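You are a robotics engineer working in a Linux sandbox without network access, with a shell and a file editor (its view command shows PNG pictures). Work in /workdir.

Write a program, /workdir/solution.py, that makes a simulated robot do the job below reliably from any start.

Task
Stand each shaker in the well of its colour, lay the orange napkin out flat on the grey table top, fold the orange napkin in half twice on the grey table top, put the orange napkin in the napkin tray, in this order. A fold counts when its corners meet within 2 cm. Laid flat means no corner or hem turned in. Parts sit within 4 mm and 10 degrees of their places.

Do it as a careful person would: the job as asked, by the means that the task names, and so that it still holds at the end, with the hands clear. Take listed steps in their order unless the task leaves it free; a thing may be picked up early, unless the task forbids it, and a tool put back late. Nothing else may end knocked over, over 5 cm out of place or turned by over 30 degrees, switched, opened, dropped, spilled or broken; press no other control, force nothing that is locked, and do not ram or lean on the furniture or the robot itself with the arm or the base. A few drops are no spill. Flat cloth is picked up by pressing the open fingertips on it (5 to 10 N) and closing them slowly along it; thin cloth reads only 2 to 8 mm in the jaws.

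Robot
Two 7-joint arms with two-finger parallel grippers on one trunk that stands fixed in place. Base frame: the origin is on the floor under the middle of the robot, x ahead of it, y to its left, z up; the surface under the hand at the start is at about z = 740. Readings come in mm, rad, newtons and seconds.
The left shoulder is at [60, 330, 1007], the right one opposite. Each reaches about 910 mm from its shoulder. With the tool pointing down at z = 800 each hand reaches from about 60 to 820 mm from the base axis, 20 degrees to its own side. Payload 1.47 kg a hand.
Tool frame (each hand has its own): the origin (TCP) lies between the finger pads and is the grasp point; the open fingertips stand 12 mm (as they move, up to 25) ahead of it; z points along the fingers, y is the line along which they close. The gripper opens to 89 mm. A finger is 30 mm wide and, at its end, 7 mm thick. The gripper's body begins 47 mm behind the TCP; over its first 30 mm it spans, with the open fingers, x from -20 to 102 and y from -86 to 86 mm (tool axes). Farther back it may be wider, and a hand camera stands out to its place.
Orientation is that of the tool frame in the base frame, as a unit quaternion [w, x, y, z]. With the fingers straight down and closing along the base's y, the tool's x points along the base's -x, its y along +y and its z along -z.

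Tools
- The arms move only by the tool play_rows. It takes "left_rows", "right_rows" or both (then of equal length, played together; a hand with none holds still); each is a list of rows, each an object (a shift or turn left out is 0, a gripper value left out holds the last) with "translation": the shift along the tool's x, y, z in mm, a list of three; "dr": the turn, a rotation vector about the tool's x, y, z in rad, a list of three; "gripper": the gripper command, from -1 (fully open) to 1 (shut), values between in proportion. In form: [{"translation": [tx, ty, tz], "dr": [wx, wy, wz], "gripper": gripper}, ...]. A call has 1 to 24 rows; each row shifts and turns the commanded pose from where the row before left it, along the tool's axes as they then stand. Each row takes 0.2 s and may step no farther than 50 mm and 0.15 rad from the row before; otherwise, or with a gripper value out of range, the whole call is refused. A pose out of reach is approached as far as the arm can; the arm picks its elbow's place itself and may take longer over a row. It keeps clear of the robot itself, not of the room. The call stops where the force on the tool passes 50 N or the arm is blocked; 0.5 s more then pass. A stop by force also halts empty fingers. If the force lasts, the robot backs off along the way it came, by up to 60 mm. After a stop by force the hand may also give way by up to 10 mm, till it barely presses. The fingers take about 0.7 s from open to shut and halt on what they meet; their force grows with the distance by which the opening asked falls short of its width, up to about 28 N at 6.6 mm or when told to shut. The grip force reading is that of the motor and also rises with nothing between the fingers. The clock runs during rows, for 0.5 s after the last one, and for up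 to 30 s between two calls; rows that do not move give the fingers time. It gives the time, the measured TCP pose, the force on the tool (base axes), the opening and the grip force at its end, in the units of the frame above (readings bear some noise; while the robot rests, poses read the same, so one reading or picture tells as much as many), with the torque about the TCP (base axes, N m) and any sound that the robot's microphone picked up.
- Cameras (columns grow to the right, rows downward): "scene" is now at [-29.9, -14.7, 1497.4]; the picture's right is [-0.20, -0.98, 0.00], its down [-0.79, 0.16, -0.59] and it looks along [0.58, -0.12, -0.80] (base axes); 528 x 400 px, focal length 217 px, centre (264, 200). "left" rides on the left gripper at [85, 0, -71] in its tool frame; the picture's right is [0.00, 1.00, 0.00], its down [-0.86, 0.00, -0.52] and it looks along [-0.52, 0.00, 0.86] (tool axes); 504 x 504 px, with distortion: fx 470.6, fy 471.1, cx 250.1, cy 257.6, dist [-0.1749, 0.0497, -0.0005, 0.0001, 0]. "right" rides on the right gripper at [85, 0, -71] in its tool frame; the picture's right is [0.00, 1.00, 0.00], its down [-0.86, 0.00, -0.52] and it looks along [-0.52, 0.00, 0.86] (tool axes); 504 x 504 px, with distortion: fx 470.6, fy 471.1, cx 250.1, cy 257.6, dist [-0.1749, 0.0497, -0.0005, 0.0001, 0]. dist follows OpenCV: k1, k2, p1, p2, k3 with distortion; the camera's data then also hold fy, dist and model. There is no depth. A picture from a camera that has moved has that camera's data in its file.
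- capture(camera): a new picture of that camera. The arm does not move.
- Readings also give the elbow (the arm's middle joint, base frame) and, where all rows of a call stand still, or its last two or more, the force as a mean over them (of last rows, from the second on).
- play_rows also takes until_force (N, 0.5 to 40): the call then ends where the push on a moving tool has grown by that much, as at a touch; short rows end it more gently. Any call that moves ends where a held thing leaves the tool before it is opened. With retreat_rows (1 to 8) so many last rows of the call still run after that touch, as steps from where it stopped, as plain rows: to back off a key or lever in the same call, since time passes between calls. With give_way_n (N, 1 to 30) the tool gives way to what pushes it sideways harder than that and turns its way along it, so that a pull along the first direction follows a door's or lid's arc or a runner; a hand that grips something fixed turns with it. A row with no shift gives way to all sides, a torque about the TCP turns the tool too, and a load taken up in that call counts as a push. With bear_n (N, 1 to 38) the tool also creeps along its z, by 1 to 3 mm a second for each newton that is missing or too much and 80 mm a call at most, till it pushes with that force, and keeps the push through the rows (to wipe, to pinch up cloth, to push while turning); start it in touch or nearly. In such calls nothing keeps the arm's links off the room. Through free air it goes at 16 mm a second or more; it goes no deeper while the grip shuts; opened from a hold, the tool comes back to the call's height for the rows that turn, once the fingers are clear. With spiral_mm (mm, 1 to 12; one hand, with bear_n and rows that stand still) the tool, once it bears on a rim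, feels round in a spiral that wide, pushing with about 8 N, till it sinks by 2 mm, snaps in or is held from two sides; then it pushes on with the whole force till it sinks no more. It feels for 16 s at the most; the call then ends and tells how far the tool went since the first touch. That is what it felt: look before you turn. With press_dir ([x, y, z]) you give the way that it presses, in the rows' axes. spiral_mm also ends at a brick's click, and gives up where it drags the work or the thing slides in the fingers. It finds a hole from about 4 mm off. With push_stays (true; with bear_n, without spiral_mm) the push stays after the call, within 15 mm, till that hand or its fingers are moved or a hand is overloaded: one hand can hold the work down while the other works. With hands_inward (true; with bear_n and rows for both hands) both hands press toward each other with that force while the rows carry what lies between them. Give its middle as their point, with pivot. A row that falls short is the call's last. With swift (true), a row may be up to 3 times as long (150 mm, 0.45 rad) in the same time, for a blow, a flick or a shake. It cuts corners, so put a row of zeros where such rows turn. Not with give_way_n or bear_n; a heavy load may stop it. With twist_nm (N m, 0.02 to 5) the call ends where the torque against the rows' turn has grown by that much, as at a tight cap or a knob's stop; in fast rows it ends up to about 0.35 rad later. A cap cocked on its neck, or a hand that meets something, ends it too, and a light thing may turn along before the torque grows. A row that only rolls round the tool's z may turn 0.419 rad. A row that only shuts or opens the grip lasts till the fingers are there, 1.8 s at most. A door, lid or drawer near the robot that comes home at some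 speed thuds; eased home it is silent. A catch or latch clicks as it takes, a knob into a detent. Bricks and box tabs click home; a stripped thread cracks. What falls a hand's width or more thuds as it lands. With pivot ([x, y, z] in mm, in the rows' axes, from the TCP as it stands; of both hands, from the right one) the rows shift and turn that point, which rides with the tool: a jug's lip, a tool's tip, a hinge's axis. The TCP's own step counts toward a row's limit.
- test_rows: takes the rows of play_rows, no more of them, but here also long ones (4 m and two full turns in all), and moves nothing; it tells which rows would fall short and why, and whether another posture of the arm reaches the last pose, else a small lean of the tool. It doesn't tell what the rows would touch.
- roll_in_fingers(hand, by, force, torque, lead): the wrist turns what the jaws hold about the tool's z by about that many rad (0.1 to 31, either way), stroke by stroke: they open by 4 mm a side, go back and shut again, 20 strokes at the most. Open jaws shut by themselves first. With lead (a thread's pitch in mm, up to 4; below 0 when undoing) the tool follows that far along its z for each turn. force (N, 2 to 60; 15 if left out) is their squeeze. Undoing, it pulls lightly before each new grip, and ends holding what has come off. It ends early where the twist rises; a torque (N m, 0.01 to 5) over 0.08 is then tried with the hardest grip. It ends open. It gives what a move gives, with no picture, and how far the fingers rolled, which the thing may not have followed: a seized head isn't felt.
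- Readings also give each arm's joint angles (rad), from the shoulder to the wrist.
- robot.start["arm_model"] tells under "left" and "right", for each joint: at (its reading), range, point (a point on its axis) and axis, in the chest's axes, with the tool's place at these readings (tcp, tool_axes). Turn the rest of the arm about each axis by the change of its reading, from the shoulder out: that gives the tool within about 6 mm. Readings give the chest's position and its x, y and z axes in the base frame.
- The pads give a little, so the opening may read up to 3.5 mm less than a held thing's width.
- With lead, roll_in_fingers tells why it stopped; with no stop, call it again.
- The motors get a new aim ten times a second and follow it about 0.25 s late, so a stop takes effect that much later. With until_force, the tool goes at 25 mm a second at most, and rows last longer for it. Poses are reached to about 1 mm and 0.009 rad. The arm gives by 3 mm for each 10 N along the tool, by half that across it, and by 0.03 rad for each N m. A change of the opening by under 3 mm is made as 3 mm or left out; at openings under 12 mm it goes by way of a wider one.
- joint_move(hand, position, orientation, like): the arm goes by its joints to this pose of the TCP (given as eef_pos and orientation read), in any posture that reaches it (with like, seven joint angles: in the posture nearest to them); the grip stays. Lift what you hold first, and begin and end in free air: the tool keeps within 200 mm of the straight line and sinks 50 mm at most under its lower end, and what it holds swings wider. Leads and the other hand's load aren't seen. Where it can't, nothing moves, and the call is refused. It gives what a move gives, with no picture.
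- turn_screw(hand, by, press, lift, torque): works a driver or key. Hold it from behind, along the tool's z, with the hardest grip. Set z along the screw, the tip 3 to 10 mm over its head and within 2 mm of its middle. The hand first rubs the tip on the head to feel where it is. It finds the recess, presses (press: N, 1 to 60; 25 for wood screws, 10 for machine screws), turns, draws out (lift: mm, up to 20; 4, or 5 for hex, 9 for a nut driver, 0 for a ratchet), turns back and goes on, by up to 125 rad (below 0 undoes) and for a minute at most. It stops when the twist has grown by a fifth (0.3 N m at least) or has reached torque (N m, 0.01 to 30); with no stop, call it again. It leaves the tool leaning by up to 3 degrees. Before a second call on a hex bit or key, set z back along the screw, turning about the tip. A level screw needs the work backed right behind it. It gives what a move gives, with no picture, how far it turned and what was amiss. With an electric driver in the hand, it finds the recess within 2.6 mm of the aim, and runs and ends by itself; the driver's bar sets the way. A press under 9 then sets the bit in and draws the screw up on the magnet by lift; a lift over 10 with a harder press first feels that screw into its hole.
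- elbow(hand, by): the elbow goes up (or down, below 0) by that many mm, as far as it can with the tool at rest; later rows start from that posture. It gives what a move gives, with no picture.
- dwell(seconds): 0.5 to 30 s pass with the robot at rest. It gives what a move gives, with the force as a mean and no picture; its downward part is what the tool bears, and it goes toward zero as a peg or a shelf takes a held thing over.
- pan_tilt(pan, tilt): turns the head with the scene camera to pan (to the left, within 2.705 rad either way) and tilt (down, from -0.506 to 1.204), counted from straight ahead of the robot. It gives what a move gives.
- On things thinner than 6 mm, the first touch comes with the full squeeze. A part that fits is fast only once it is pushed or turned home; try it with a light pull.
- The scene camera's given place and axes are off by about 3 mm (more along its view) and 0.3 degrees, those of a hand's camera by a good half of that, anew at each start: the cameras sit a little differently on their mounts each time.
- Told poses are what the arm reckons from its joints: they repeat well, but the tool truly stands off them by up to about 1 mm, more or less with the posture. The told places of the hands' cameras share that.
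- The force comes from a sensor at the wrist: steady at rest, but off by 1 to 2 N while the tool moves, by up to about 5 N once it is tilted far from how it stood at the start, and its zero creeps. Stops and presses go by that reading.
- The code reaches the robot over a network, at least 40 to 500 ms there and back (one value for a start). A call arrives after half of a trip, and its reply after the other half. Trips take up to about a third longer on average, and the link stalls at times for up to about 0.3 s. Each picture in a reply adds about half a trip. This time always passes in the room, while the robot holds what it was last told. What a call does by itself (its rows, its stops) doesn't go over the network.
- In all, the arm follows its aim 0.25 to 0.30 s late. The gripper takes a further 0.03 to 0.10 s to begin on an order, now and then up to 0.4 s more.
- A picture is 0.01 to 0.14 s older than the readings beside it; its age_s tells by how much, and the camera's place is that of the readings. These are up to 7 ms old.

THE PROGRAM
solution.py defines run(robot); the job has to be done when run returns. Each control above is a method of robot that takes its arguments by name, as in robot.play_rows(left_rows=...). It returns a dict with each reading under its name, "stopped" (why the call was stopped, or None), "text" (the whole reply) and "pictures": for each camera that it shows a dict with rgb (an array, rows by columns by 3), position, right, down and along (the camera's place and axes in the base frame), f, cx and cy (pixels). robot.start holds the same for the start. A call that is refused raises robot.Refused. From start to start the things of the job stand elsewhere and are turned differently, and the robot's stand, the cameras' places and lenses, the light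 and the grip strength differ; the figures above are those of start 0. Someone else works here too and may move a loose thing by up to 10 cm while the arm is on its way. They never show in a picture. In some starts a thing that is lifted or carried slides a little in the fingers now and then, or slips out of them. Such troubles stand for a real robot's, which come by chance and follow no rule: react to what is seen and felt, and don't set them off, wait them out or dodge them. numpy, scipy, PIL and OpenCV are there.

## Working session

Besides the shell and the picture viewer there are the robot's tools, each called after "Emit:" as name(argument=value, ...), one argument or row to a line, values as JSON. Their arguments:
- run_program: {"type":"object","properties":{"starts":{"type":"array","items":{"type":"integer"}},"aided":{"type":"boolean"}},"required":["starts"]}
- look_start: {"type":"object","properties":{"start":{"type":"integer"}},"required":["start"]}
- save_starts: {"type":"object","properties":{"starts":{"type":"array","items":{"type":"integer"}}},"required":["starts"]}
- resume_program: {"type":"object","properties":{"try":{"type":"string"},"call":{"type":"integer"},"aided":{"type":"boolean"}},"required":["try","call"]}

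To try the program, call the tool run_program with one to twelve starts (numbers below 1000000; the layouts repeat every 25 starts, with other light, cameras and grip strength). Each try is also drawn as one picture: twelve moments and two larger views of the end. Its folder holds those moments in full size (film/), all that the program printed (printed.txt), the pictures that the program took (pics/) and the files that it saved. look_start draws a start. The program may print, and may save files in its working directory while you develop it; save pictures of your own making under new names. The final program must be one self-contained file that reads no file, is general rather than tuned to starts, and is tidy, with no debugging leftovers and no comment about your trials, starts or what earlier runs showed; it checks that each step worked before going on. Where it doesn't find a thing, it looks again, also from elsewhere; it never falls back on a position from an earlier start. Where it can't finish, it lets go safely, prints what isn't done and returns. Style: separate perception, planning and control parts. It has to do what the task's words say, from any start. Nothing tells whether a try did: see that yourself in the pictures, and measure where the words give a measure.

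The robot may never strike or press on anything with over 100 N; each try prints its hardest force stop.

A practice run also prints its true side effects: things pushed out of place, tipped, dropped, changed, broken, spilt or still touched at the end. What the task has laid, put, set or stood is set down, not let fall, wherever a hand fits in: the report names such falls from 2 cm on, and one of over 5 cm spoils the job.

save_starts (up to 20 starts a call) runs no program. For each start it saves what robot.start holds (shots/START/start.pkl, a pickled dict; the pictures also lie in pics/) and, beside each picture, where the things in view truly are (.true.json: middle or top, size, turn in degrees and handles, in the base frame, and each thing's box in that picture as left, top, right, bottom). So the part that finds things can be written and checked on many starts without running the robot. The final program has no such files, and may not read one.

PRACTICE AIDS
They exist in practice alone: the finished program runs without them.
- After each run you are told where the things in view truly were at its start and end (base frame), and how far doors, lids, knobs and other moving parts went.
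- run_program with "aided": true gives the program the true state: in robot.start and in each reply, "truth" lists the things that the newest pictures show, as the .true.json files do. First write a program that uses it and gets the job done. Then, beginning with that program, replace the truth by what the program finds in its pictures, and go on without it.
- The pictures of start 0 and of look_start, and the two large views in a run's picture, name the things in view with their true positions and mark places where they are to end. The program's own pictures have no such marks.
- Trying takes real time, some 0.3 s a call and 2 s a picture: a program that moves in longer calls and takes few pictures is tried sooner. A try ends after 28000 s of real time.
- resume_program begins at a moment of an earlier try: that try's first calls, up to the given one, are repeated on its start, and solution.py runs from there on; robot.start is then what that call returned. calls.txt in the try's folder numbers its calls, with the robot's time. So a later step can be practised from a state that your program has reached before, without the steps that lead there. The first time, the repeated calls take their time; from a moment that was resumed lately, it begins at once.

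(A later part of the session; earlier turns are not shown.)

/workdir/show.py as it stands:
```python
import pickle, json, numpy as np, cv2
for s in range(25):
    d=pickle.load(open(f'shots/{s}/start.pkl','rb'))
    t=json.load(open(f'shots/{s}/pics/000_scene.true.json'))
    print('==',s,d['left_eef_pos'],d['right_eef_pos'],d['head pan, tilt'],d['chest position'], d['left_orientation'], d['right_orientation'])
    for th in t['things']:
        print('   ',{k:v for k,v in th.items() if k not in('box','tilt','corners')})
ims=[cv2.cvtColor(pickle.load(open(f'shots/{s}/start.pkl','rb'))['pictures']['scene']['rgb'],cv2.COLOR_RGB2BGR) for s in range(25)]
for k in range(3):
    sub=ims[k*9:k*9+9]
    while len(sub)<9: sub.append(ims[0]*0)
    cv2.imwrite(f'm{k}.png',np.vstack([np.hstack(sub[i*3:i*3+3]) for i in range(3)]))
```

```bash
cd /workdir; python3 show.py > /dev/null; python3 - <<'E'
import json
for s in range(25):
    T={}
    for c in ('scene','left','right'):
        for th in json.load(open(f'shots/{s}/pics/000_{c}.true.json'))['things']:
            T[th['name']+('_top' if 'top' in th else '')]=th
    f=lambda n:(tuple(int(x) for x in T[n]['centre'][:2]) if n in T else None)
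    print(s,'stand',f('cruet stand'),int(T['cruet stand']['yaw']),T['cruet stand']['size'][0],'tray',f('napkin tray'),int(T['napkin tray']['yaw']),'table',T['grey table top_top']['top'][:2],'nap',f('orange napkin'),T['orange napkin']['lies_open'],[f(n) for n in T if 'shaker' in n],f('teal t-shirt'), [n for n in T if not any(k in n for k in('shaker','napkin','stand','shirt','table','thumb','spacer'))])
E
```

```text
0 stand (794, -65) -49 288.0 tray (590, -370) -90 table [580.0, 175.0] nap (325, -372) 0.44 [(384, -34), (606, -70), (505, -33), (609, -213), (479, -123)] (491, 310) []
1 stand (817, -14) 105 288.0 tray (598, -348) -93 table [580.0, 175.0] nap (370, -376) 0.47 [(675, -194), (471, -95), (412, 44), (517, -167), (566, -36)] (491, 310) []
2 stand (673, -102) -91 288.0 tray (590, -370) -90 table [580.0, 175.0] nap (344, -351) 0.36 [(475, 7), (466, -67), (473, -139), (772, -175), (578, -206)] (491, 310) []
3 stand (685, -105) -90 288.0 tray (605, -369) -93 table [580.0, 175.0] nap (359, -329) 0.4 [(570, -19), (865, -95), (605, -84), (469, -112), (503, -191)] (491, 310) []
4 stand (767, -34) -141 288.0 tray (590, -370) -90 table [580.0, 175.0] nap (334, -374) 0.37 [(447, -149), (537, 18), (599, 4), (730, -185), (504, -79)] None []
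5 stand (729, -102) -72 288.0 tray (590, -370) -90 table [580.0, 175.0] nap (377, -344) 0.4 [(466, 26), (541, -43), (533, 45), (444, -219), (607, -13)] (491, 310) []
6 stand (757, 0) -81 288.0 tray (590, -370) -90 table [580.0, 175.0] nap (372, -375) 0.43 [(654, -14), (537, -115), (447, 65), (499, -54), (532, 37)] (491, 310) []
7 stand (785, -49) -111 288.0 tray (613, -339) -93 table [580.0, 175.0] nap (341, -363) 0.38 [(618, -140), (466, 61), (444, -216), (556, -6), (458, -113)] (491, 310) []
8 stand (731, -108) -89 288.0 tray (640, -370) -90 table [630.0, 175.0] nap (414, -328) 0.39 [(835, 47), (525, -190), (554, 44), (593, -205), (493, -56)] None []
9 stand (649, -193) -6 288.0 tray (630, -361) -88 table [580.0, 175.0] nap (382, -374) 0.37 [(706, -105), (508, -56), (557, 16), (802, -61), (625, 29)] (491, 310) []
10 stand (685, -105) -90 288.0 tray (590, -370) -90 table [580.0, 175.0] nap (366, -367) 0.42 [(591, -52), (579, -165), (394, 26), (784, -173), (548, 14)] (491, 310) []
11 stand (687, -94) -92 288.0 tray (590, -370) -90 table [580.0, 175.0] nap (352, -380) 0.39 [(546, -92), (477, -152), (847, 10), (818, -173), (598, 17)] (491, 310) []
12 stand (672, -203) -88 288.0 tray (610, -473) -88 table [580.0, 75.0] nap (350, -409) 0.39 [(768, -151), (847, -158), (504, -286), (542, -194), (594, -84)] (491, 210) []
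13 stand (666, -106) -89 288.0 tray (590, -370) -90 table [580.0, 175.0] nap (321, -336) 0.41 [(597, -65), (850, -23), (552, -5), (538, -84), (530, -156)] (491, 310) []
14 stand (792, -182) 81 288.0 tray (590, -370) -90 table [580.0, 175.0] nap (339, -382) 0.39 [(600, -107), (605, -34), (675, -25), (499, -217), (543, 4)] (491, 310) []
15 stand (798, -27) -78 288.0 tray (698, -356) -100 table [580.0, 175.0] nap (352, -369) 0.39 [(464, 8), (484, -54), (693, -147), (596, -107), (634, 21)] (491, 310) []
16 stand (688, -75) -90 288.0 tray (590, -370) -90 table [580.0, 175.0] nap (329, -333) 0.41 [(482, 6), (479, -66), (851, -48), (610, -199), (552, -107)] (491, 310) []
17 stand (812, -68) 112 288.0 tray (642, -341) -93 table [580.0, 175.0] nap (354, -374) 0.39 [(617, -54), (439, 35), (645, 27), (452, -44), (536, -126)] (491, 310) []
18 stand (876, 117) 45 288.0 tray (690, -170) -90 table [680.0, 375.0] nap (463, -144) 0.42 [(593, 105), (689, -6), (706, 187), (678, 123), (564, 279)] (591, 510) []
19 stand (747, -105) -113 288.0 tray (590, -370) -90 table [580.0, 175.0] nap (357, -342) 0.39 [(447, -182), (620, -217), (591, -151), (564, -23), (525, -91)] (491, 310) []
20 stand (695, -110) -88 288.0 tray (590, -370) -90 table [580.0, 175.0] nap (366, -341) 0.42 [(574, -117), (572, -193), (476, -32), (838, -66), (415, -137)] (491, 310) []
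21 stand (769, -183) 103 288.0 tray (590, -370) -90 table [580.0, 175.0] nap (356, -336) 0.37 [(420, -84), (536, -214), (513, -85), (693, 45), (502, 17)] (491, 310) []
22 stand (735, -155) -90 288.0 tray (679, -423) -92 table [630.0, 125.0] nap (398, -393) 0.36 [(634, -156), (863, -182), (725, 56), (546, -161), (576, -86)] (541, 260) []
23 stand (867, 118) -35 288.0 tray (711, -220) -92 table [680.0, 325.0] nap (458, -216) 0.38 [(687, 47), (617, -63), (661, 165), (554, 37), (476, 172)] None []
24 stand (685, -105) -90 288.0 tray (630, -370) -92 table [580.0, 175.0] nap (344, -369) 0.37 [(790, 33), (403, -65), (792, -172), (580, -71), (462, 62)] (491, 310) []
```

View /workdir/m0.png

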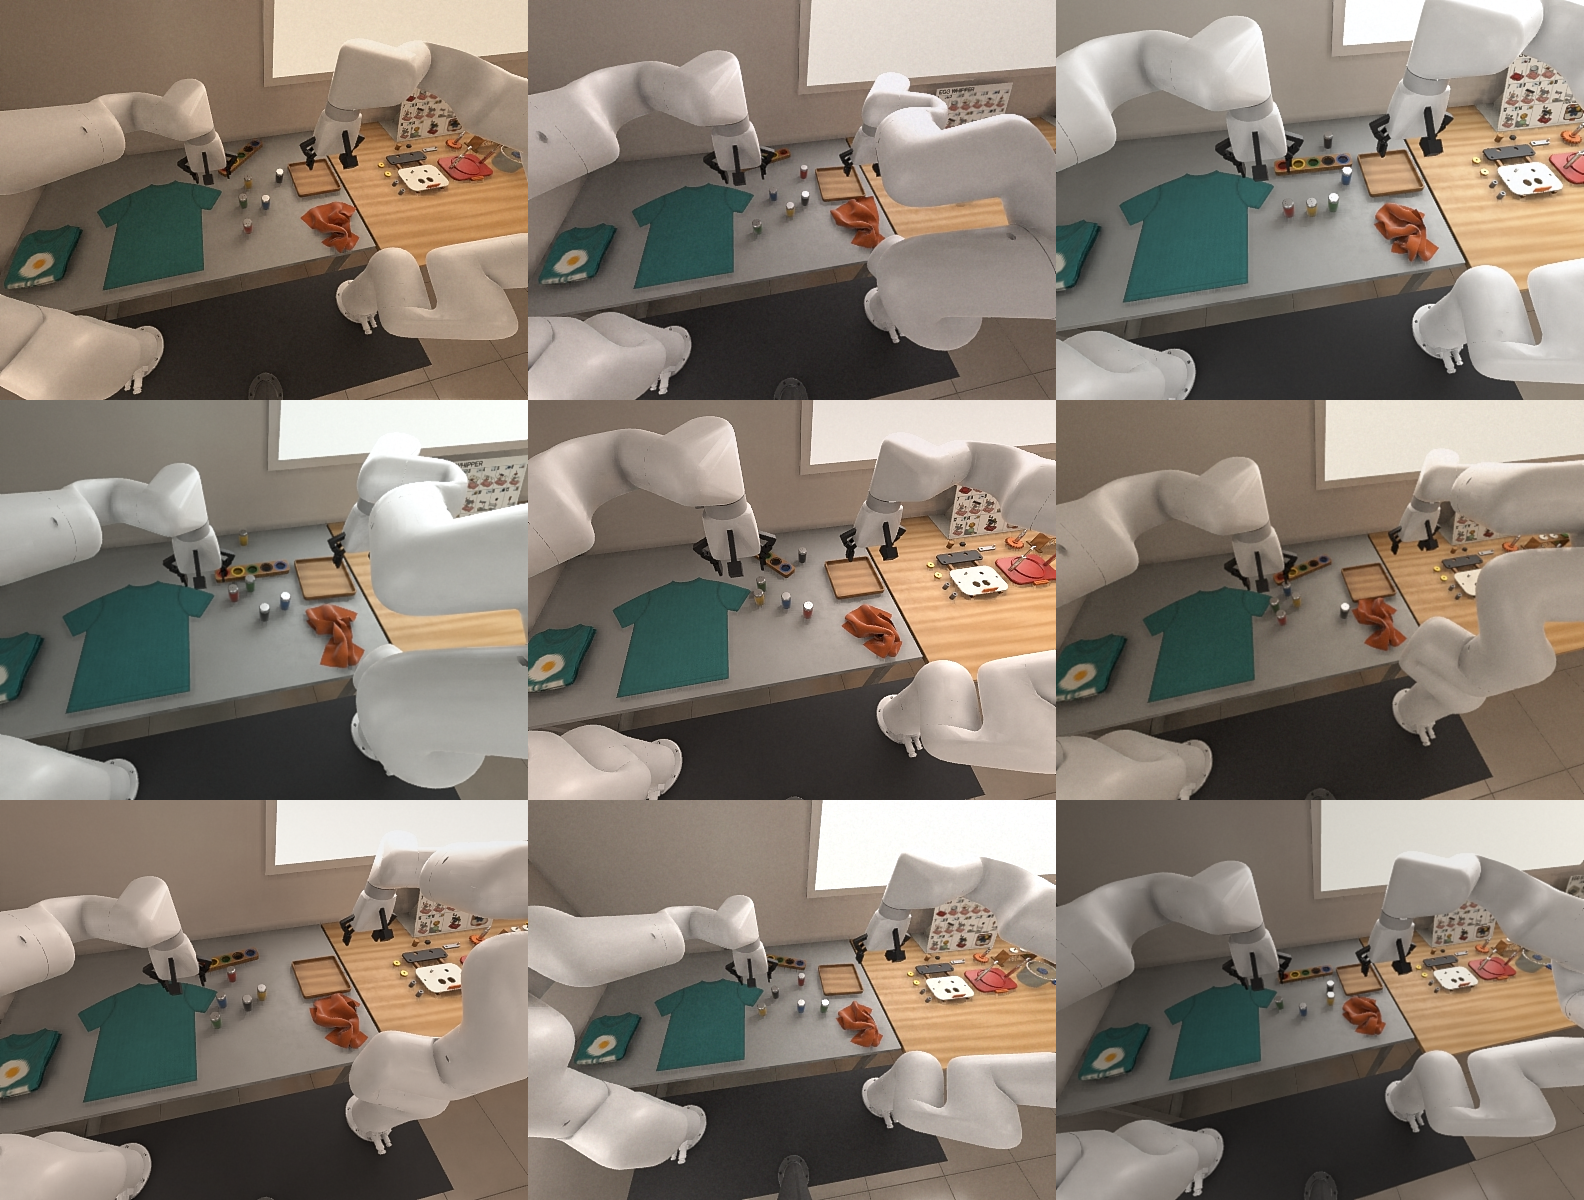

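```bash
cd /workdir; cat > mont.py <<'E'
import sys, cv2, numpy as np
def mont(files,out,cols=3,scale=1.0):
    ims=[cv2.imread(f) if isinstance(f,str) else f for f in files]
    if scale!=1: ims=[cv2.resize(i,None,fx=scale,fy=scale,interpolation=cv2.INTER_AREA if scale<1 else cv2.INTER_CUBIC) for i in ims]
    h=max(i.shape[0] for i in ims); w=max(i.shape[1] for i in ims)
    rows=(len(ims)+cols-1)//cols
    M=np.zeros((rows*h,cols*w,3),np.uint8)
    for k,i in enumerate(ims):
        M[k//cols*h:k//cols*h+i.shape[0],k%cols*w:k%cols*w+i.shape[1]]=i
    cv2.imwrite(out,M)
if __name__=='__main__':
    mont(sys.argv[4:],sys.argv[1],int(sys.argv[2]),float(sys.argv[3]))
E
python3 mont.py r.png 4 0.75 shots/{0,1,2,3,4,7,8,13,16,18,19,22}/pics/000_right.png
python3 - <<'E'
import pickle
for s in range(25):
    d=pickle.load(open(f'/workdir/shots/{s}/start.pkl','rb'))
    P=d['pictures']
    print(s,P['scene']['f'],P['scene']['rgb'].shape,P['scene']['position'],P['scene'].get('dist'),'|',P['right']['f'],P['right']['rgb'].shape,P['right'].get('dist'),P['left']['f'],P['left'].get('dist'))
E
```

```text
0 217.4 (400, 528, 3) [ -29.9  -14.7 1497.4] None | 470.6 (504, 504, 3) [-1.749e-01  4.970e-02 -5.000e-04  1.000e-04  0.000e+00] 470.6 [-1.749e-01  4.970e-02 -5.000e-04  1.000e-04  0.000e+00]
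1 214.1 (400, 528, 3) [ -28.3  -12.7 1499. ] None | 470.6 (504, 504, 3) [-1.749e-01  4.970e-02 -5.000e-04  1.000e-04  0.000e+00] 470.6 [-1.749e-01  4.970e-02 -5.000e-04  1.000e-04  0.000e+00]
2 273.3 (400, 528, 3) [ -29.6  -11.6 1497.1] None | 470.6 (504, 504, 3) [-1.749e-01  4.970e-02 -5.000e-04  1.000e-04  0.000e+00] 470.6 [-1.749e-01  4.970e-02 -5.000e-04  1.000e-04  0.000e+00]
3 263.7 (400, 528, 3) [ -28.5  -13.7 1499. ] None | 470.6 (504, 504, 3) [-1.749e-01  4.970e-02 -5.000e-04  1.000e-04  0.000e+00] 470.6 [-1.749e-01  4.970e-02 -5.000e-04  1.000e-04  0.000e+00]
4 241.9 (400, 528, 3) [ -29.9  -12.5 1497.1] None | 470.6 (504, 504, 3) [-1.749e-01  4.970e-02 -5.000e-04  1.000e-04  0.000e+00] 470.6 [-1.749e-01  4.970e-02 -5.000e-04  1.000e-04  0.000e+00]
5 225.4 (400, 528, 3) [ -29.3  -15.9 1498.6] None | 470.6 (504, 504, 3) [-1.749e-01  4.970e-02 -5.000e-04  1.000e-04  0.000e+00] 470.6 [-1.749e-01  4.970e-02 -5.000e-04  1.000e-04  0.000e+00]
6 243.6 (400, 528, 3) [ -29.4  -14.4 1497.9] None | 470.6 (504, 504, 3) [-1.749e-01  4.970e-02 -5.000e-04  1.000e-04  0.000e+00] 470.6 [-1.749e-01  4.970e-02 -5.000e-04  1.000e-04  0.000e+00]
7 197.0 (400, 528, 3) [ -29.2   -9.5 1497.3] None | 470.6 (504, 504, 3) [-1.749e-01  4.970e-02 -5.000e-04  1.000e-04  0.000e+00] 470.6 [-1.749e-01  4.970e-02 -5.000e-04  1.000e-04  0.000e+00]
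8 199.7 (400, 528, 3) [ -28.8  -16.8 1499.5] None | 470.6 (504, 504, 3) [-1.749e-01  4.970e-02 -5.000e-04  1.000e-04  0.000e+00] 470.6 [-1.749e-01  4.970e-02 -5.000e-04  1.000e-04  0.000e+00]
9 244.1 (400, 528, 3) [ -29.3  -15.9 1498.6] None | 470.6 (504, 504, 3) [-1.749e-01  4.970e-02 -5.000e-04  1.000e-04  0.000e+00] 470.6 [-1.749e-01  4.970e-02 -5.000e-04  1.000e-04  0.000e+00]
10 230.0 (400, 528, 3) [ -29.5  -16.  1498.3] None | 470.6 (504, 504, 3) [-1.749e-01  4.970e-02 -5.000e-04  1.000e-04  0.000e+00] 470.6 [-1.749e-01  4.970e-02 -5.000e-04  1.000e-04  0.000e+00]
11 243.8 (400, 528, 3) [ -29.4  -16.3 1498.7] None | 470.6 (504, 504, 3) [-1.749e-01  4.970e-02 -5.000e-04  1.000e-04  0.000e+00] 470.6 [-1.749e-01  4.970e-02 -5.000e-04  1.000e-04  0.000e+00]
12 207.0 (400, 528, 3) [ -29.7    7.4 1496.3] None | 470.6 (504, 504, 3) [-1.749e-01  4.970e-02 -5.000e-04  1.000e-04  0.000e+00] 470.6 [-1.749e-01  4.970e-02 -5.000e-04  1.000e-04  0.000e+00]
13 219.6 (400, 528, 3) [ -30.5  -16.8 1497.3] None | 470.6 (504, 504, 3) [-1.749e-01  4.970e-02 -5.000e-04  1.000e-04  0.000e+00] 470.6 [-1.749e-01  4.970e-02 -5.000e-04  1.000e-04  0.000e+00]
14 273.8 (400, 528, 3) [ -29.   -12.9 1498.2] None | 470.6 (504, 504, 3) [-1.749e-01  4.970e-02 -5.000e-04  1.000e-04  0.000e+00] 470.6 [-1.749e-01  4.970e-02 -5.000e-04  1.000e-04  0.000e+00]
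15 271.3 (400, 528, 3) [ -29.4  -15.2 1498.2] None | 470.6 (504, 504, 3) [-1.749e-01  4.970e-02 -5.000e-04  1.000e-04  0.000e+00] 470.6 [-1.749e-01  4.970e-02 -5.000e-04  1.000e-04  0.000e+00]
16 224.4 (400, 528, 3) [ -31.7   -9.7 1494.3] None | 470.6 (504, 504, 3) [-1.749e-01  4.970e-02 -5.000e-04  1.000e-04  0.000e+00] 470.6 [-1.749e-01  4.970e-02 -5.000e-04  1.000e-04  0.000e+00]
17 263.7 (400, 528, 3) [ -28.1  -10.8 1498.8] None | 470.6 (504, 504, 3) [-1.749e-01  4.970e-02 -5.000e-04  1.000e-04  0.000e+00] 470.6 [-1.749e-01  4.970e-02 -5.000e-04  1.000e-04  0.000e+00]
18 200.4 (400, 528, 3) [ -25.3    7.4 1502.1] None | 470.6 (504, 504, 3) [-1.749e-01  4.970e-02 -5.000e-04  1.000e-04  0.000e+00] 470.6 [-1.749e-01  4.970e-02 -5.000e-04  1.000e-04  0.000e+00]
19 270.9 (400, 528, 3) [ -35.3  -15.3 1491.5] None | 470.6 (504, 504, 3) [-1.749e-01  4.970e-02 -5.000e-04  1.000e-04  0.000e+00] 470.6 [-1.749e-01  4.970e-02 -5.000e-04  1.000e-04  0.000e+00]
20 211.7 (400, 528, 3) [ -28.5  -10.5 1498.2] None | 470.6 (504, 504, 3) [-1.749e-01  4.970e-02 -5.000e-04  1.000e-04  0.000e+00] 470.6 [-1.749e-01  4.970e-02 -5.000e-04  1.000e-04  0.000e+00]
21 256.3 (400, 528, 3) [ -28.5  -15.4 1499.4] None | 470.6 (504, 504, 3) [-1.749e-01  4.970e-02 -5.000e-04  1.000e-04  0.000e+00] 470.6 [-1.749e-01  4.970e-02 -5.000e-04  1.000e-04  0.000e+00]
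22 200.4 (400, 528, 3) [ -27.5  -17.3 1501.4] None | 470.6 (504, 504, 3) [-1.749e-01  4.970e-02 -5.000e-04  1.000e-04  0.000e+00] 470.6 [-1.749e-01  4.970e-02 -5.000e-04  1.000e-04  0.000e+00]
23 243.0 (400, 528, 3) [ -26.3    7.9 1500.9] None | 470.6 (504, 504, 3) [-1.749e-01  4.970e-02 -5.000e-04  1.000e-04  0.000e+00] 470.6 [-1.749e-01  4.970e-02 -5.000e-04  1.000e-04  0.000e+00]
24 204.1 (400, 528, 3) [ -30.5  -17.5 1497.6] None | 470.6 (504, 504, 3) [-1.749e-01  4.970e-02 -5.000e-04  1.000e-04  0.000e+00] 470.6 [-1.749e-01  4.970e-02 -5.000e-04  1.000e-04  0.000e+00]
```

View /workdir/r.png

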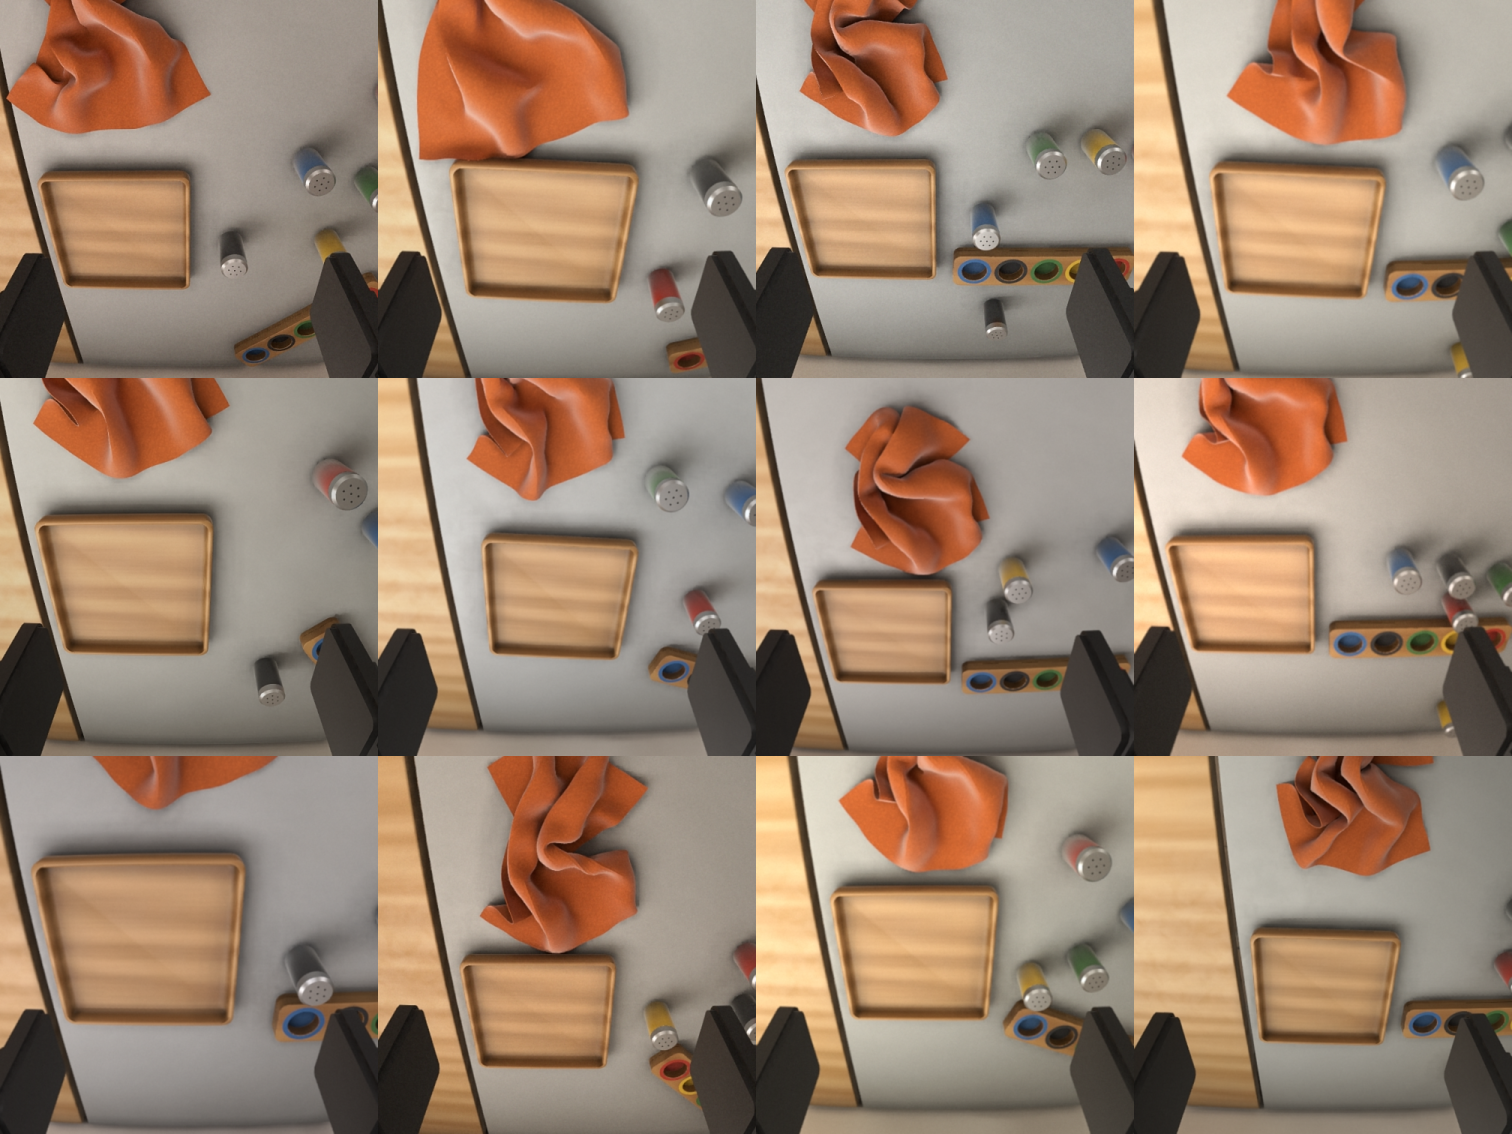

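Emit:
look_start(
  start=23,
)

```text
t: 0.0
left_eef_pos: [373.9, 115.4, 1079.5]
left_orientation: [0.001, 0.001, 1.0, 0.0]
left_contact_force: [0.0, 0.0, 0.0]
left_wrist_torque: [0.0, 0.0, 0.0]
left_finger_gap: 88.8
left_grasp_force: 0.0
left_joint angles: [1.059, -0.363, -0.374, 2.053, -0.133, 1.429, -2.419]
left_elbow: [47.9, 389.9, 1298.1]
right_eef_pos: [492.1, -255.4, 997.9]
right_orientation: [0.0, 0.0, 1.0, 0.0]
right_contact_force: [0.0, 0.0, 0.0]
right_wrist_torque: [0.0, 0.0, 0.0]
right_finger_gap: 88.8
right_grasp_force: 0.1
right_joint angles: [1.328, -0.272, -1.059, 2.08, -0.253, 1.208, -2.763]
right_elbow: [92.1, -393.0, 1296.0]
chest position: [0.1, -0.1, 1007.1]
chest axes: [[1.0, 0.0004, 0.0], [-0.0004, 1.0, 0.0], [0.0, 0.0, 1.0]]
head pan, tilt: [0.103, 0.89]
pictures: runs/003_start23/pics/000_scene.png, runs/003_start23/pics/000_right.png, runs/003_start23/pics/000_left.png
```

Emit:
look_start(
  start=9,
)

```text
t: 0.0
left_eef_pos: [518.6, 98.0, 1015.9]
left_orientation: [-0.001, 0.0, 1.0, 0.0]
left_contact_force: [0.0, 0.0, 0.0]
left_wrist_torque: [0.0, 0.0, 0.0]
left_finger_gap: 88.8
left_grasp_force: 0.0
left_joint angles: [0.084, 0.134, 0.412, 1.751, -0.056, 1.271, -2.632]
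left_elbow: [145.2, 301.9, 1291.1]
right_eef_pos: [449.4, -446.0, 1027.3]
right_orientation: [0.0, -0.001, 1.0, 0.0]
right_contact_force: [0.0, 0.0, 0.0]
right_wrist_torque: [0.0, 0.0, 0.0]
right_finger_gap: 88.8
right_grasp_force: 0.0
right_joint angles: [-1.187, -0.358, 0.775, 2.115, 0.257, 1.297, 2.627]
right_elbow: [69.2, -254.1, 1294.9]
chest position: [-0.0, 0.1, 1007.1]
chest axes: [[1.0, 0.0004, 0.0], [-0.0004, 1.0, 0.0], [0.0, 0.0, 1.0]]
head pan, tilt: [-0.215, 0.92]
pictures: runs/004_start9/pics/000_scene.png, runs/004_start9/pics/000_right.png, runs/004_start9/pics/000_left.png
```

```bash
cd /workdir; python3 mont.py r.png 3 1 runs/003_start23/pics/000_{scene,left,right}.png runs/004_start9/pics/000_{scene,left,right}.png
```

```text
(no output)
```

View /workdir/r.png

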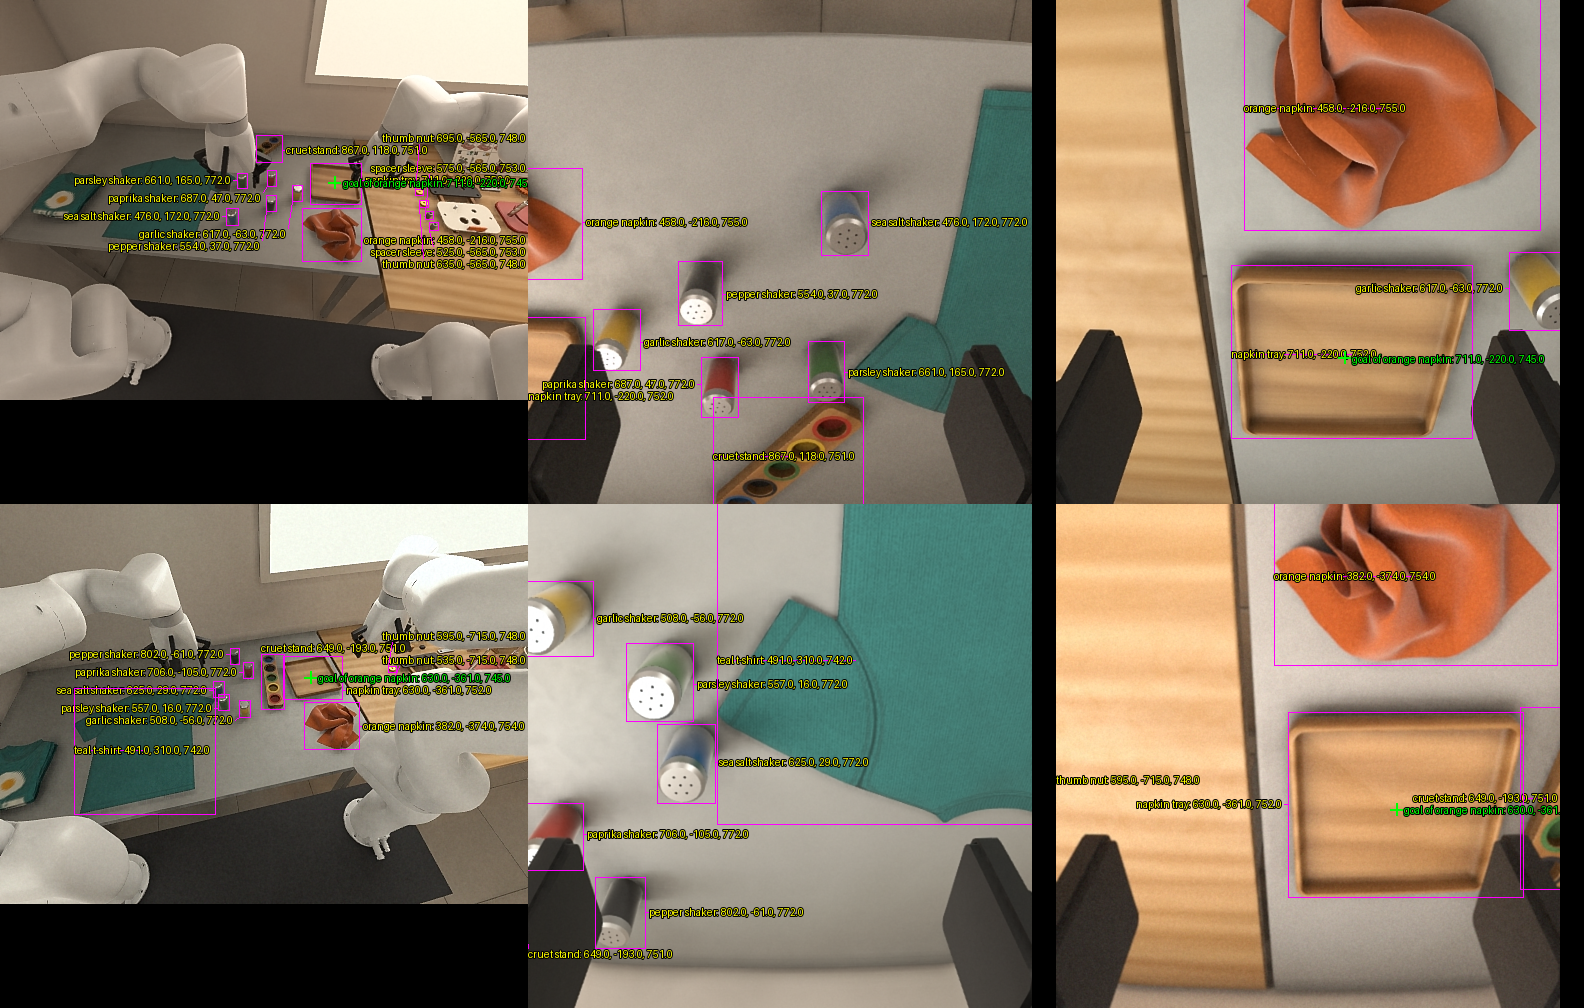

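```bash
mkdir -p /workdir/src /workdir/exp; cd /workdir; cat > src/lib0.py <<'E'
import math
import time
import numpy as np
import cv2
from scipy.spatial.transform import Rotation as Rot

def unit(v):
    v = np.asarray(v, float)
    return v / (np.linalg.norm(v) + 1e-12)

def quat_to_mat(q):
    return Rot.from_quat([q[1], q[2], q[3], q[0]]).as_matrix()

def mat_to_quat(R):
    x, y, z, w = Rot.from_matrix(R).as_quat()
    return [float(w), float(x), float(y), float(z)]

def rotvec(R):
    return Rot.from_matrix(R).as_rotvec()

def expm(w):
    return cv2.Rodrigues(np.asarray(w, float))[0]

def tool_frame(yaw, tilt=0.0):
    """Fingers down, the camera side (tool x) toward azimuth yaw; tilt swings the fingertips toward yaw."""
    c, s = math.cos(yaw), math.sin(yaw)
    out, up = np.array([c, s, 0.0]), np.array([0.0, 0.0, 1.0])
    z = out * math.sin(tilt) - up * math.cos(tilt)
    x = out * math.cos(tilt) + up * math.sin(tilt)
    return np.column_stack([x, np.cross(z, x), z])

class Kin:
    def __init__(self, model, chest_pos, chest_axes):
        A = np.array(chest_axes, float).T
        c = np.array(chest_pos, float)
        self.q0 = np.array(model['at'])
        self.lo, self.hi = np.array(model['range']).T
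        self.pts = np.array(model['point']) @ A.T + c
        self.axs = np.array([unit(a) for a in model['axis']]) @ A.T
        self.tcp = A @ np.array(model['tcp']) + c
        self.R0 = A @ np.array(model['tool_axes']).T
    def chain(self, q):
        R, t = np.eye(3), np.zeros(3)
        pts, axs = np.empty((7, 3)), np.empty((7, 3))
        for i in range(7):
            pts[i] = R @ self.pts[i] + t
            axs[i] = R @ self.axs[i]
            Ri = expm(self.axs[i] * (q[i] - self.q0[i]))
            t = t + R @ (self.pts[i] - Ri @ self.pts[i])
            R = R @ Ri
        return R @ self.tcp + t, R @ self.R0, pts, axs
    def ik(self, p, R, seed, iters=60, margin=0.05):
        q = np.array(seed, float)
        for _ in range(iters):
            pc, Rc, pts, axs = self.chain(q)
            e = np.r_[(p - pc) / 300.0, cv2.Rodrigues(R @ Rc.T)[0].ravel()]
            err = np.linalg.norm(e)
            if err < 1e-3:
                return q
            J = np.vstack([np.cross(axs, pc - pts).T / 300.0, axs.T])
            dq = J.T @ np.linalg.solve(J @ J.T + 1e-3 * np.eye(6), e)
            q = np.clip(q + dq * min(1.0, 0.4 / (np.abs(dq).max() + 1e-9)), self.lo + margin, self.hi - margin)
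        return None

class Bot:
    def __init__(self, robot):
        self.r = robot
        self.s = dict(robot.start)
        self.grip = {'left': -1.0, 'right': -1.0}
    def upd(self, rep):
        self.s.update(rep)
        self.last = rep
        return rep
    def pose(self, h):
        return np.array(self.s[h + '_eef_pos'], float), quat_to_mat(self.s[h + '_orientation'])
    def rows(self, h, way, step=40.0, turn=0.14):
        p, R = self.pose(h)
        out = []
        for w in way:
            p1 = p if w[0] is None else np.asarray(w[0], float)
            R1 = R if w[1] is None else w[1]
            g = w[2] if len(w) > 2 else None
            rv = rotvec(R.T @ R1)
            n = w[3] if len(w) > 3 else max(1, math.ceil(np.linalg.norm(p1 - p) / step), math.ceil(np.linalg.norm(rv) / turn))
            for k in range(n):
                Rk = R @ expm(rv * k / n)
                row = {'translation': (Rk.T @ (p1 - p) / n).tolist(), 'dr': (rv / n).tolist()}
                if g is not None:
                    row['gripper'] = g
                out.append(row)
            p, R = p1, R1
        return out
    def play(self, left=None, right=None, **kw):
        n = max(len(left or []), len(right or []))
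        for i in range(0, n, 24):
            m = min(24, n - i)
            a = {}
            for h, rows in (('left', left), ('right', right)):
                if rows:
                    a[h + '_rows'] = (rows[i:i + m] + [{'translation': [0, 0, 0]}] * m)[:m]
            rep = self.upd(self.r.play_rows(**a, **kw))
            if rep['stopped']:
                print('stopped:', rep['stopped'])
                break
        return rep
    def go(self, h, *way, step=40.0, **kw):
        return self.play(**{h: self.rows(h, way, step)}, **kw)
    def joint(self, h, p, R, like=None):
        kw = {} if like is None else {'like': [float(x) for x in like]}
        return self.upd(self.r.joint_move(hand=h, position=[float(x) for x in p], orientation=mat_to_quat(R), **kw))
    def cap(self, c):
        return self.upd(self.r.capture(camera=c))['pictures'][c]
E
cat > exp/e1.py <<'E'
def run(robot):
    b = Bot(robot)
    t0=time.time()
    def log(tag,rep=None):
        print('##',tag,round(time.time()-t0,1), list((rep or b.last)['pictures']) if 'pictures' in (rep or b.last) else None); print((rep or b.last)['text'])
    b.go('left',([400,300,1050],None)); log('go')
    print(b.last.keys())
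    rep=robot.test_rows(right_rows=b.rows('right',[([400,-300,1050],tool_frame(0))],step=4000,turn=10)); log('test',rep); print({k:v for k,v in rep.items() if k not in('text',)})
    b.joint('right',[400,-300,1050],tool_frame(0),like=[0,0,0,1.8,0,1.3,0]); log('joint r')
    b.joint('left',[400,300,1050],tool_frame(0),like=[0,0,0,1.8,0,1.3,0]); log('joint l')
    b.cap('scene'); log('cap')
    b.go('right',([400,-350,1100],tool_frame(0,0.54))); log('tilt')
    b.cap('right'); log('cap')
    b.go('right',([620,-100,1100],tool_frame(0,0.54))); log('tilt')
    b.cap('right')
    b.go('right',([450,-130,950],tool_frame(0,0)))
    # look at the right gripper from the left hand
    z=unit([0,-1,0]); 
    b.go('left',([450,230,950],tool_frame(-math.pi/2,math.pi/2+0.54))); log('side')
    b.cap('left')
    b.go('right',(None,tool_frame(math.pi/2,0)))
    b.cap('left')
    for g in (-0.5,0,0.2,0.6,1):
        b.go('right',(None,None,g)); log('grip %s'%g)
        b.cap('left')
    b.cap('right')
E
cat src/lib0.py exp/e1.py > solution.py
```

```text
(no output)
```

Emit:
run_program(
  starts=[0],
)

```text
start 0: the program ran to its end; ended at 34 s after 25 calls; force stops 0; side effects: none; picture: runs/005_start0/film.png
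truly, at the start (base frame, mm): cruet stand middle [794.0, -65.0, 751.0], turned -49.0 degrees; paprika shaker middle [384.0, -34.0, 772.0], turned -34.0 degrees; garlic shaker middle [606.0, -70.0, 772.0], turned 76.0 degrees; parsley shaker middle [505.0, -33.0, 772.0], turned -74.0 degrees; pepper shaker middle [609.0, -213.0, 772.0], turned 83.0 degrees; sea salt shaker middle [479.0, -123.0, 772.0], turned 113.0 degrees; orange napkin middle [325.0, -372.0, 754.0], its own corners [[277.0, -294.0, 741.0], [265.0, -444.0, 743.0], [395.0, -493.0, 741.0], [396.0, -248.0, 741.0]], 44% lying open; grey table top top [580.0, 175.0, 740.0], turned 90.0 degrees; napkin tray top [590.0, -370.0, 745.0], turned -90.0 degrees; teal t-shirt middle [491.0, 310.0, 742.0], its own corners (two of the hem, then the upper outer ends) [[259.0, 144.0, 742.0], [259.0, 477.0, 742.0], [606.0, 563.0, 743.0], [606.0, 58.0, 743.0]], the middle of its top edge [694.0, 310.0, 742.0], 100% lying open; napkin tray middle [590.0, -370.0, 752.0], turned -90.0 degrees
truly, at the end (base frame, mm): cruet stand middle [794.0, -65.0, 751.0], turned -49.0 degrees; paprika shaker middle [384.0, -34.0, 772.0], turned -34.0 degrees; garlic shaker middle [606.0, -70.0, 772.0], turned 76.0 degrees; parsley shaker middle [505.0, -33.0, 772.0], turned -74.0 degrees; pepper shaker middle [609.0, -213.0, 772.0], turned 83.0 degrees; sea salt shaker middle [479.0, -123.0, 772.0], turned 113.0 degrees; orange napkin middle [325.0, -372.0, 754.0], its own corners [[277.0, -294.0, 741.0], [265.0, -444.0, 743.0], [395.0, -493.0, 741.0], [396.0, -248.0, 741.0]], 44% lying open; grey table top top [580.0, 175.0, 740.0], turned 90.0 degrees; napkin tray top [590.0, -370.0, 745.0], turned -90.0 degrees; teal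 t-shirt middle [491.0, 310.0, 742.0], its own corners (two of the hem, then the upper outer ends) [[259.0, 144.0, 742.0], [259.0, 477.0, 742.0], [606.0, 563.0, 743.0], [606.0, 58.0, 743.0]], the middle of its top edge [694.0, 310.0, 742.0], 100% lying open; napkin tray middle [590.0, -370.0, 752.0], turned -90.0 degrees
t angles: [1.511, -1.656, -1.957, 2.288, 0.447, 1.126, -2.185]
left_elbow: [91.1, 622.8, 962.1]
right_eef_pos: [450.8, -130.7, 950.4]
right_orientation: [-0.002, 0.708, 0.707, 0.002]
right_contact_force: [0.0, -0.2, 0.0]
right_mean force: [-0.1, 0.04, 0.15]
right_wrist_torque: [0.02, -0.01, 0.0]
right_finger_gap: 36.0
right_grasp_force: 0.0
right_joint angles: [0.171, -0.089, 0.291, 2.187, 0.033, 1.038, -1.124]
right_elbow: [81.0, -311.1, 1303.1]
right joints allow a turn about the tool's z of: [4.189, -1.92]
chest position: [0.1, -0.1, 1007.1]
chest axes: [[1.0, 0.0, 0.0], [0.0, 1.0, 0.0], [0.0, 0.0, 1.0]]
head pan, tilt: [-0.201, 0.935]
## grip 0.6 34.3 []
t: 32.2
left_eef_pos: [450.0, 229.9, 950.2]
left_orientation: [0.615, 0.349, -0.347, 0.615]
left_contact_force: [0.1, 0.4, -0.1]
left_mean force: [-0.02, 0.41, -0.07]
left_wrist_torque: [0.01, -0.02, -0.02]
left_finger_gap: 88.8
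left_grasp_force: 0.1
left_joint angles: [1.511, -1.656, -1.957, 2.288, 0.447, 1.126, -2.185]
left_elbow: [91.1, 622.8, 962.1]
right_eef_pos: [450.8, -130.7, 950.4]
right_orientation: [-0.002, 0.708, 0.707, 0.002]
right_contact_force: [-0.2, 0.1, 0.3]
right_mean force: [-0.11, 0.01, 0.15]
right_wrist_torque: [-0.01, -0.03, 0.0]
right_finger_gap: 18.0
right_grasp_force: 0.2
right_joint angles: [0.171, -0.089, 0.291, 2.187, 0.033, 1.038, -1.124]
right_elbow: [81.0, -311.1, 1303.1]
right joints allow a turn about the tool's z of: [4.189, -1.92]
chest position: [0.1, -0.1, 1007.1]
chest axes: [[1.0, 0.0, 0.0], [0.0, 1.0, 0.0], [0.0, 0.0, 1.0]]
head pan, tilt: [-0.201, 0.935]
## grip 1 36.1 []
t: 33.6
left_eef_pos: [450.0, 229.9, 950.2]
left_orientation: [0.615, 0.349, -0.347, 0.615]
left_contact_force: [0.1, 0.3, 0.0]
left_mean force: [-0.01, 0.39, -0.07]
left_wrist_torque: [0.03, -0.01, -0.02]
left_finger_gap: 88.8
left_grasp_force: 0.0
left_joint angles: [1.511, -1.656, -1.957, 2.288, 0.447, 1.126, -2.185]
left_elbow: [91.1, 622.8, 962.1]
right_eef_pos: [450.8, -130.7, 950.4]
right_orientation: [-0.002, 0.708, 0.707, 0.002]
right_contact_force: [-0.1, -0.3, 0.0]
right_mean force: [-0.15, 0.01, 0.17]
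right_wrist_torque: [0.04, 0.0, 0.0]
right_finger_gap: 0.0
right_grasp_force: 22.2
right_joint angles: [0.171, -0.089, 0.291, 2.187, 0.033, 1.038, -1.124]
right_elbow: [81.0, -311.1, 1303.1]
right joints allow a turn about the tool's z of: [4.189, -1.92]
chest position: [0.1, -0.1, 1007.1]
chest axes: [[1.0, 0.0, 0.0], [0.0, 1.0, 0.0], [0.0, 0.0, 1.0]]
head pan, tilt: [-0.201, 0.935]
```

```bash
cd /workdir; ls runs/005_start0 runs/005_start0/*/; cat runs/005_start0/calls.txt; grep -E '^##|eef_pos|orient|gap|joint ang|^\{|dict_keys|row' runs/005_start0/printed.txt | head -90 | cut -c1-400; python3 mont.py r.png 4 0.8 $(ls runs/005_start0/pics/*.png | tail -n +4)
```

```text
runs/005_start0:
calls.txt
film
film.png
pics
printed.txt
solution.py

runs/005_start0/film/:
00_0s.png
01_6s.png
02_6s.png
03_11s.png
04_11s.png
05_16s.png
06_16s.png
07_23s.png
08_23s.png
09_29s.png
10_29s.png
11_34s.png

runs/005_start0/pics/:
000_left.json
000_left.png
000_right.json
000_right.png
000_scene.json
000_scene.png
006_scene.json
006_scene.png
008_right.json
008_right.png
011_right.json
011_right.png
015_left.json
015_left.png
017_left.json
017_left.png
019_left.json
019_left.png
022_left.json
022_left.png
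024_left.json
024_left.png
026_left.json
026_left.png
028_left.json
028_left.png
029_right.json
029_right.png
1 2.2 s play_rows
2 2.4 s test_rows
3 6.2 s joint_move
4 10.6 s joint_move
5 10.8 s capture
6 12.4 s play_rows
7 12.6 s capture
8 15.9 s play_rows
9 16.1 s capture
10 18.9 s play_rows
11 23.2 s play_rows
12 23.4 s capture
13 26.5 s play_rows
14 26.7 s capture
15 27.9 s play_rows
16 28.1 s capture
17 29.4 s play_rows
18 29.6 s capture
19 30.8 s play_rows
20 31.0 s capture
21 32.2 s play_rows
22 32.4 s capture
23 33.6 s play_rows
24 33.7 s capture
25 34.0 s capture
## go 1.7 []
left_eef_pos: [400.3, 299.6, 1050.1]
left_orientation: [0.0, 0.0, 1.0, -0.001]
left_finger_gap: 88.8
left_joint angles: [0.314, -0.478, -0.18, 2.248, -0.082, 1.365, -2.971]
right_eef_pos: [372.5, -273.4, 1071.0]
right_orientation: [0.001, -0.001, 1.0, 0.001]
right_finger_gap: 88.8
right_joint angles: [1.243, -0.813, -0.695, 2.215, -0.483, 1.602, -2.438]
dict_keys(['stopped', 'text', 't', 'left_eef_pos', 'left_orientation', 'left_contact_force', 'left_wrist_torque', 'left_finger_gap', 'left_grasp_force', 'left_joint angles', 'left_elbow', 'right_eef_pos', 'right_orientation', 'right_contact_force', 'right_wrist_torque', 'right_finger_gap', 'right_grasp_force', 'right_joint angles', 'right_elbow', "left joints allow a turn about the tool's z of", '
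## test 2.3 []
right hand would fall short: row 1 (row 1: the arm would meet the robot's body; short by 22.0 mm and 1.641 rad; another posture of the arm reaches the last pose)
{'stopped': None, 'right hand would fall short': "row 1 (row 1: the arm would meet the robot's body; short by 22.0 mm and 1.641 rad; another posture of the arm reaches the last pose)", 'pictures': {}}
## joint r 5.3 []
left_eef_pos: [400.4, 299.6, 1050.1]
left_orientation: [0.0, 0.0, 1.0, 0.0]
left_finger_gap: 88.8
left_joint angles: [0.314, -0.478, -0.178, 2.246, -0.084, 1.367, -2.971]
right_eef_pos: [400.2, -299.6, 1050.2]
right_orientation: [0.001, 1.0, -0.001, -0.001]
right_finger_gap: 88.8
right_joint angles: [0.115, -0.468, -0.021, 2.248, -0.012, 1.363, 0.101]
## joint l 9.0 []
left_eef_pos: [400.1, 299.9, 1050.2]
left_orientation: [-0.001, 1.0, 0.002, -0.001]
left_finger_gap: 88.8
left_joint angles: [0.084, -0.468, 0.003, 2.246, 0.0, 1.365, 0.089]
right_eef_pos: [400.1, -299.5, 1050.3]
right_orientation: [0.001, 1.0, 0.001, 0.0]
right_finger_gap: 88.8
right_joint angles: [0.117, -0.469, -0.021, 2.248, -0.012, 1.363, 0.099]
## cap 9.8 ['scene']
## tilt 11.1 []
left_eef_pos: [400.1, 299.9, 1050.3]
left_orientation: [-0.001, 1.0, 0.001, -0.001]
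left_finger_gap: 88.8
left_joint angles: [0.084, -0.468, 0.003, 2.246, 0.0, 1.365, 0.089]
right_eef_pos: [399.4, -350.4, 1100.1]
right_orientation: [0.002, 0.963, 0.0, 0.268]
right_finger_gap: 88.8
right_joint angles: [0.059, -0.922, -0.098, 2.58, -0.087, 0.939, 0.012]
## cap 12.3 ['right']
## tilt 14.5 []
left_eef_pos: [400.1, 299.9, 1050.3]
left_orientation: [-0.001, 1.0, 0.001, -0.001]
left_finger_gap: 88.8
left_joint angles: [0.084, -0.468, 0.003, 2.246, 0.0, 1.365, 0.089]
right_eef_pos: [620.5, -100.8, 1100.1]
right_orientation: [-0.004, 0.964, -0.003, 0.265]
right_finger_gap: 88.8
right_joint angles: [0.086, 0.073, 0.38, 1.768, -0.34, 0.841, 0.634]
## side 20.6 []
left_eef_pos: [449.8, 229.2, 950.0]
left_orientation: [0.616, 0.348, -0.347, 0.615]
left_finger_gap: 88.8
left_joint angles: [1.513, -1.658, -1.958, 2.288, 0.445, 1.127, -2.187]
right_eef_pos: [450.5, -130.7, 950.5]
right_orientation: [0.003, 1.0, 0.001, 0.002]
right_finger_gap: 88.8
right_joint angles: [0.098, -0.091, 0.367, 2.185, 0.031, 1.04, 0.447]
## grip -0.5 28.2 []
left_eef_pos: [450.0, 229.9, 950.2]
left_orientation: [0.615, 0.349, -0.347, 0.615]
left_finger_gap: 88.8
left_joint angles: [1.511, -1.656, -1.957, 2.288, 0.447, 1.126, -2.185]
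right_eef_pos: [450.8, -130.7, 950.4]
right_orientation: [-0.002, 0.708, 0.707, 0.002]
right_finger_gap: 66.8
right_joint angles: [0.171, -0.089, 0.291, 2.187, 0.033, 1.038, -1.124]
## grip 0 30.2 []
left_eef_pos: [450.0, 229.9, 950.2]
left_orientation: [0.615, 0.349, -0.347, 0.615]
left_finger_gap: 88.8
left_joint angles: [1.511, -1.656, -1.957, 2.288, 0.447, 1.126, -2.185]
right_eef_pos: [450.8, -130.7, 950.4]
right_orientation: [-0.002, 0.708, 0.707, 0.002]
right_finger_gap: 44.0
right_joint angles: [0.171, -0.089, 0.291, 2.187, 0.033, 1.038, -1.124]
## grip 0.2 32.3 []
left_eef_pos: [450.0, 229.9, 950.2]
left_orientation: [0.615, 0.349, -0.347, 0.615]
left_finger_gap: 88.8
left_joint angles: [1.511, -1.656, -1.957, 2.288, 0.447, 1.126, -2.185]
right_eef_pos: [450.8, -130.7, 950.4]
right_orientation: [-0.002, 0.708, 0.707, 0.002]
right_finger_gap: 36.0
right_joint angles: [0.171, -0.089, 0.291, 2.187, 0.033, 1.038, -1.124]
## grip 0.6 34.3 []
left_eef_pos: [450.0, 229.9, 950.2]
left_orientation: [0.615, 0.349, -0.347, 0.615]
```

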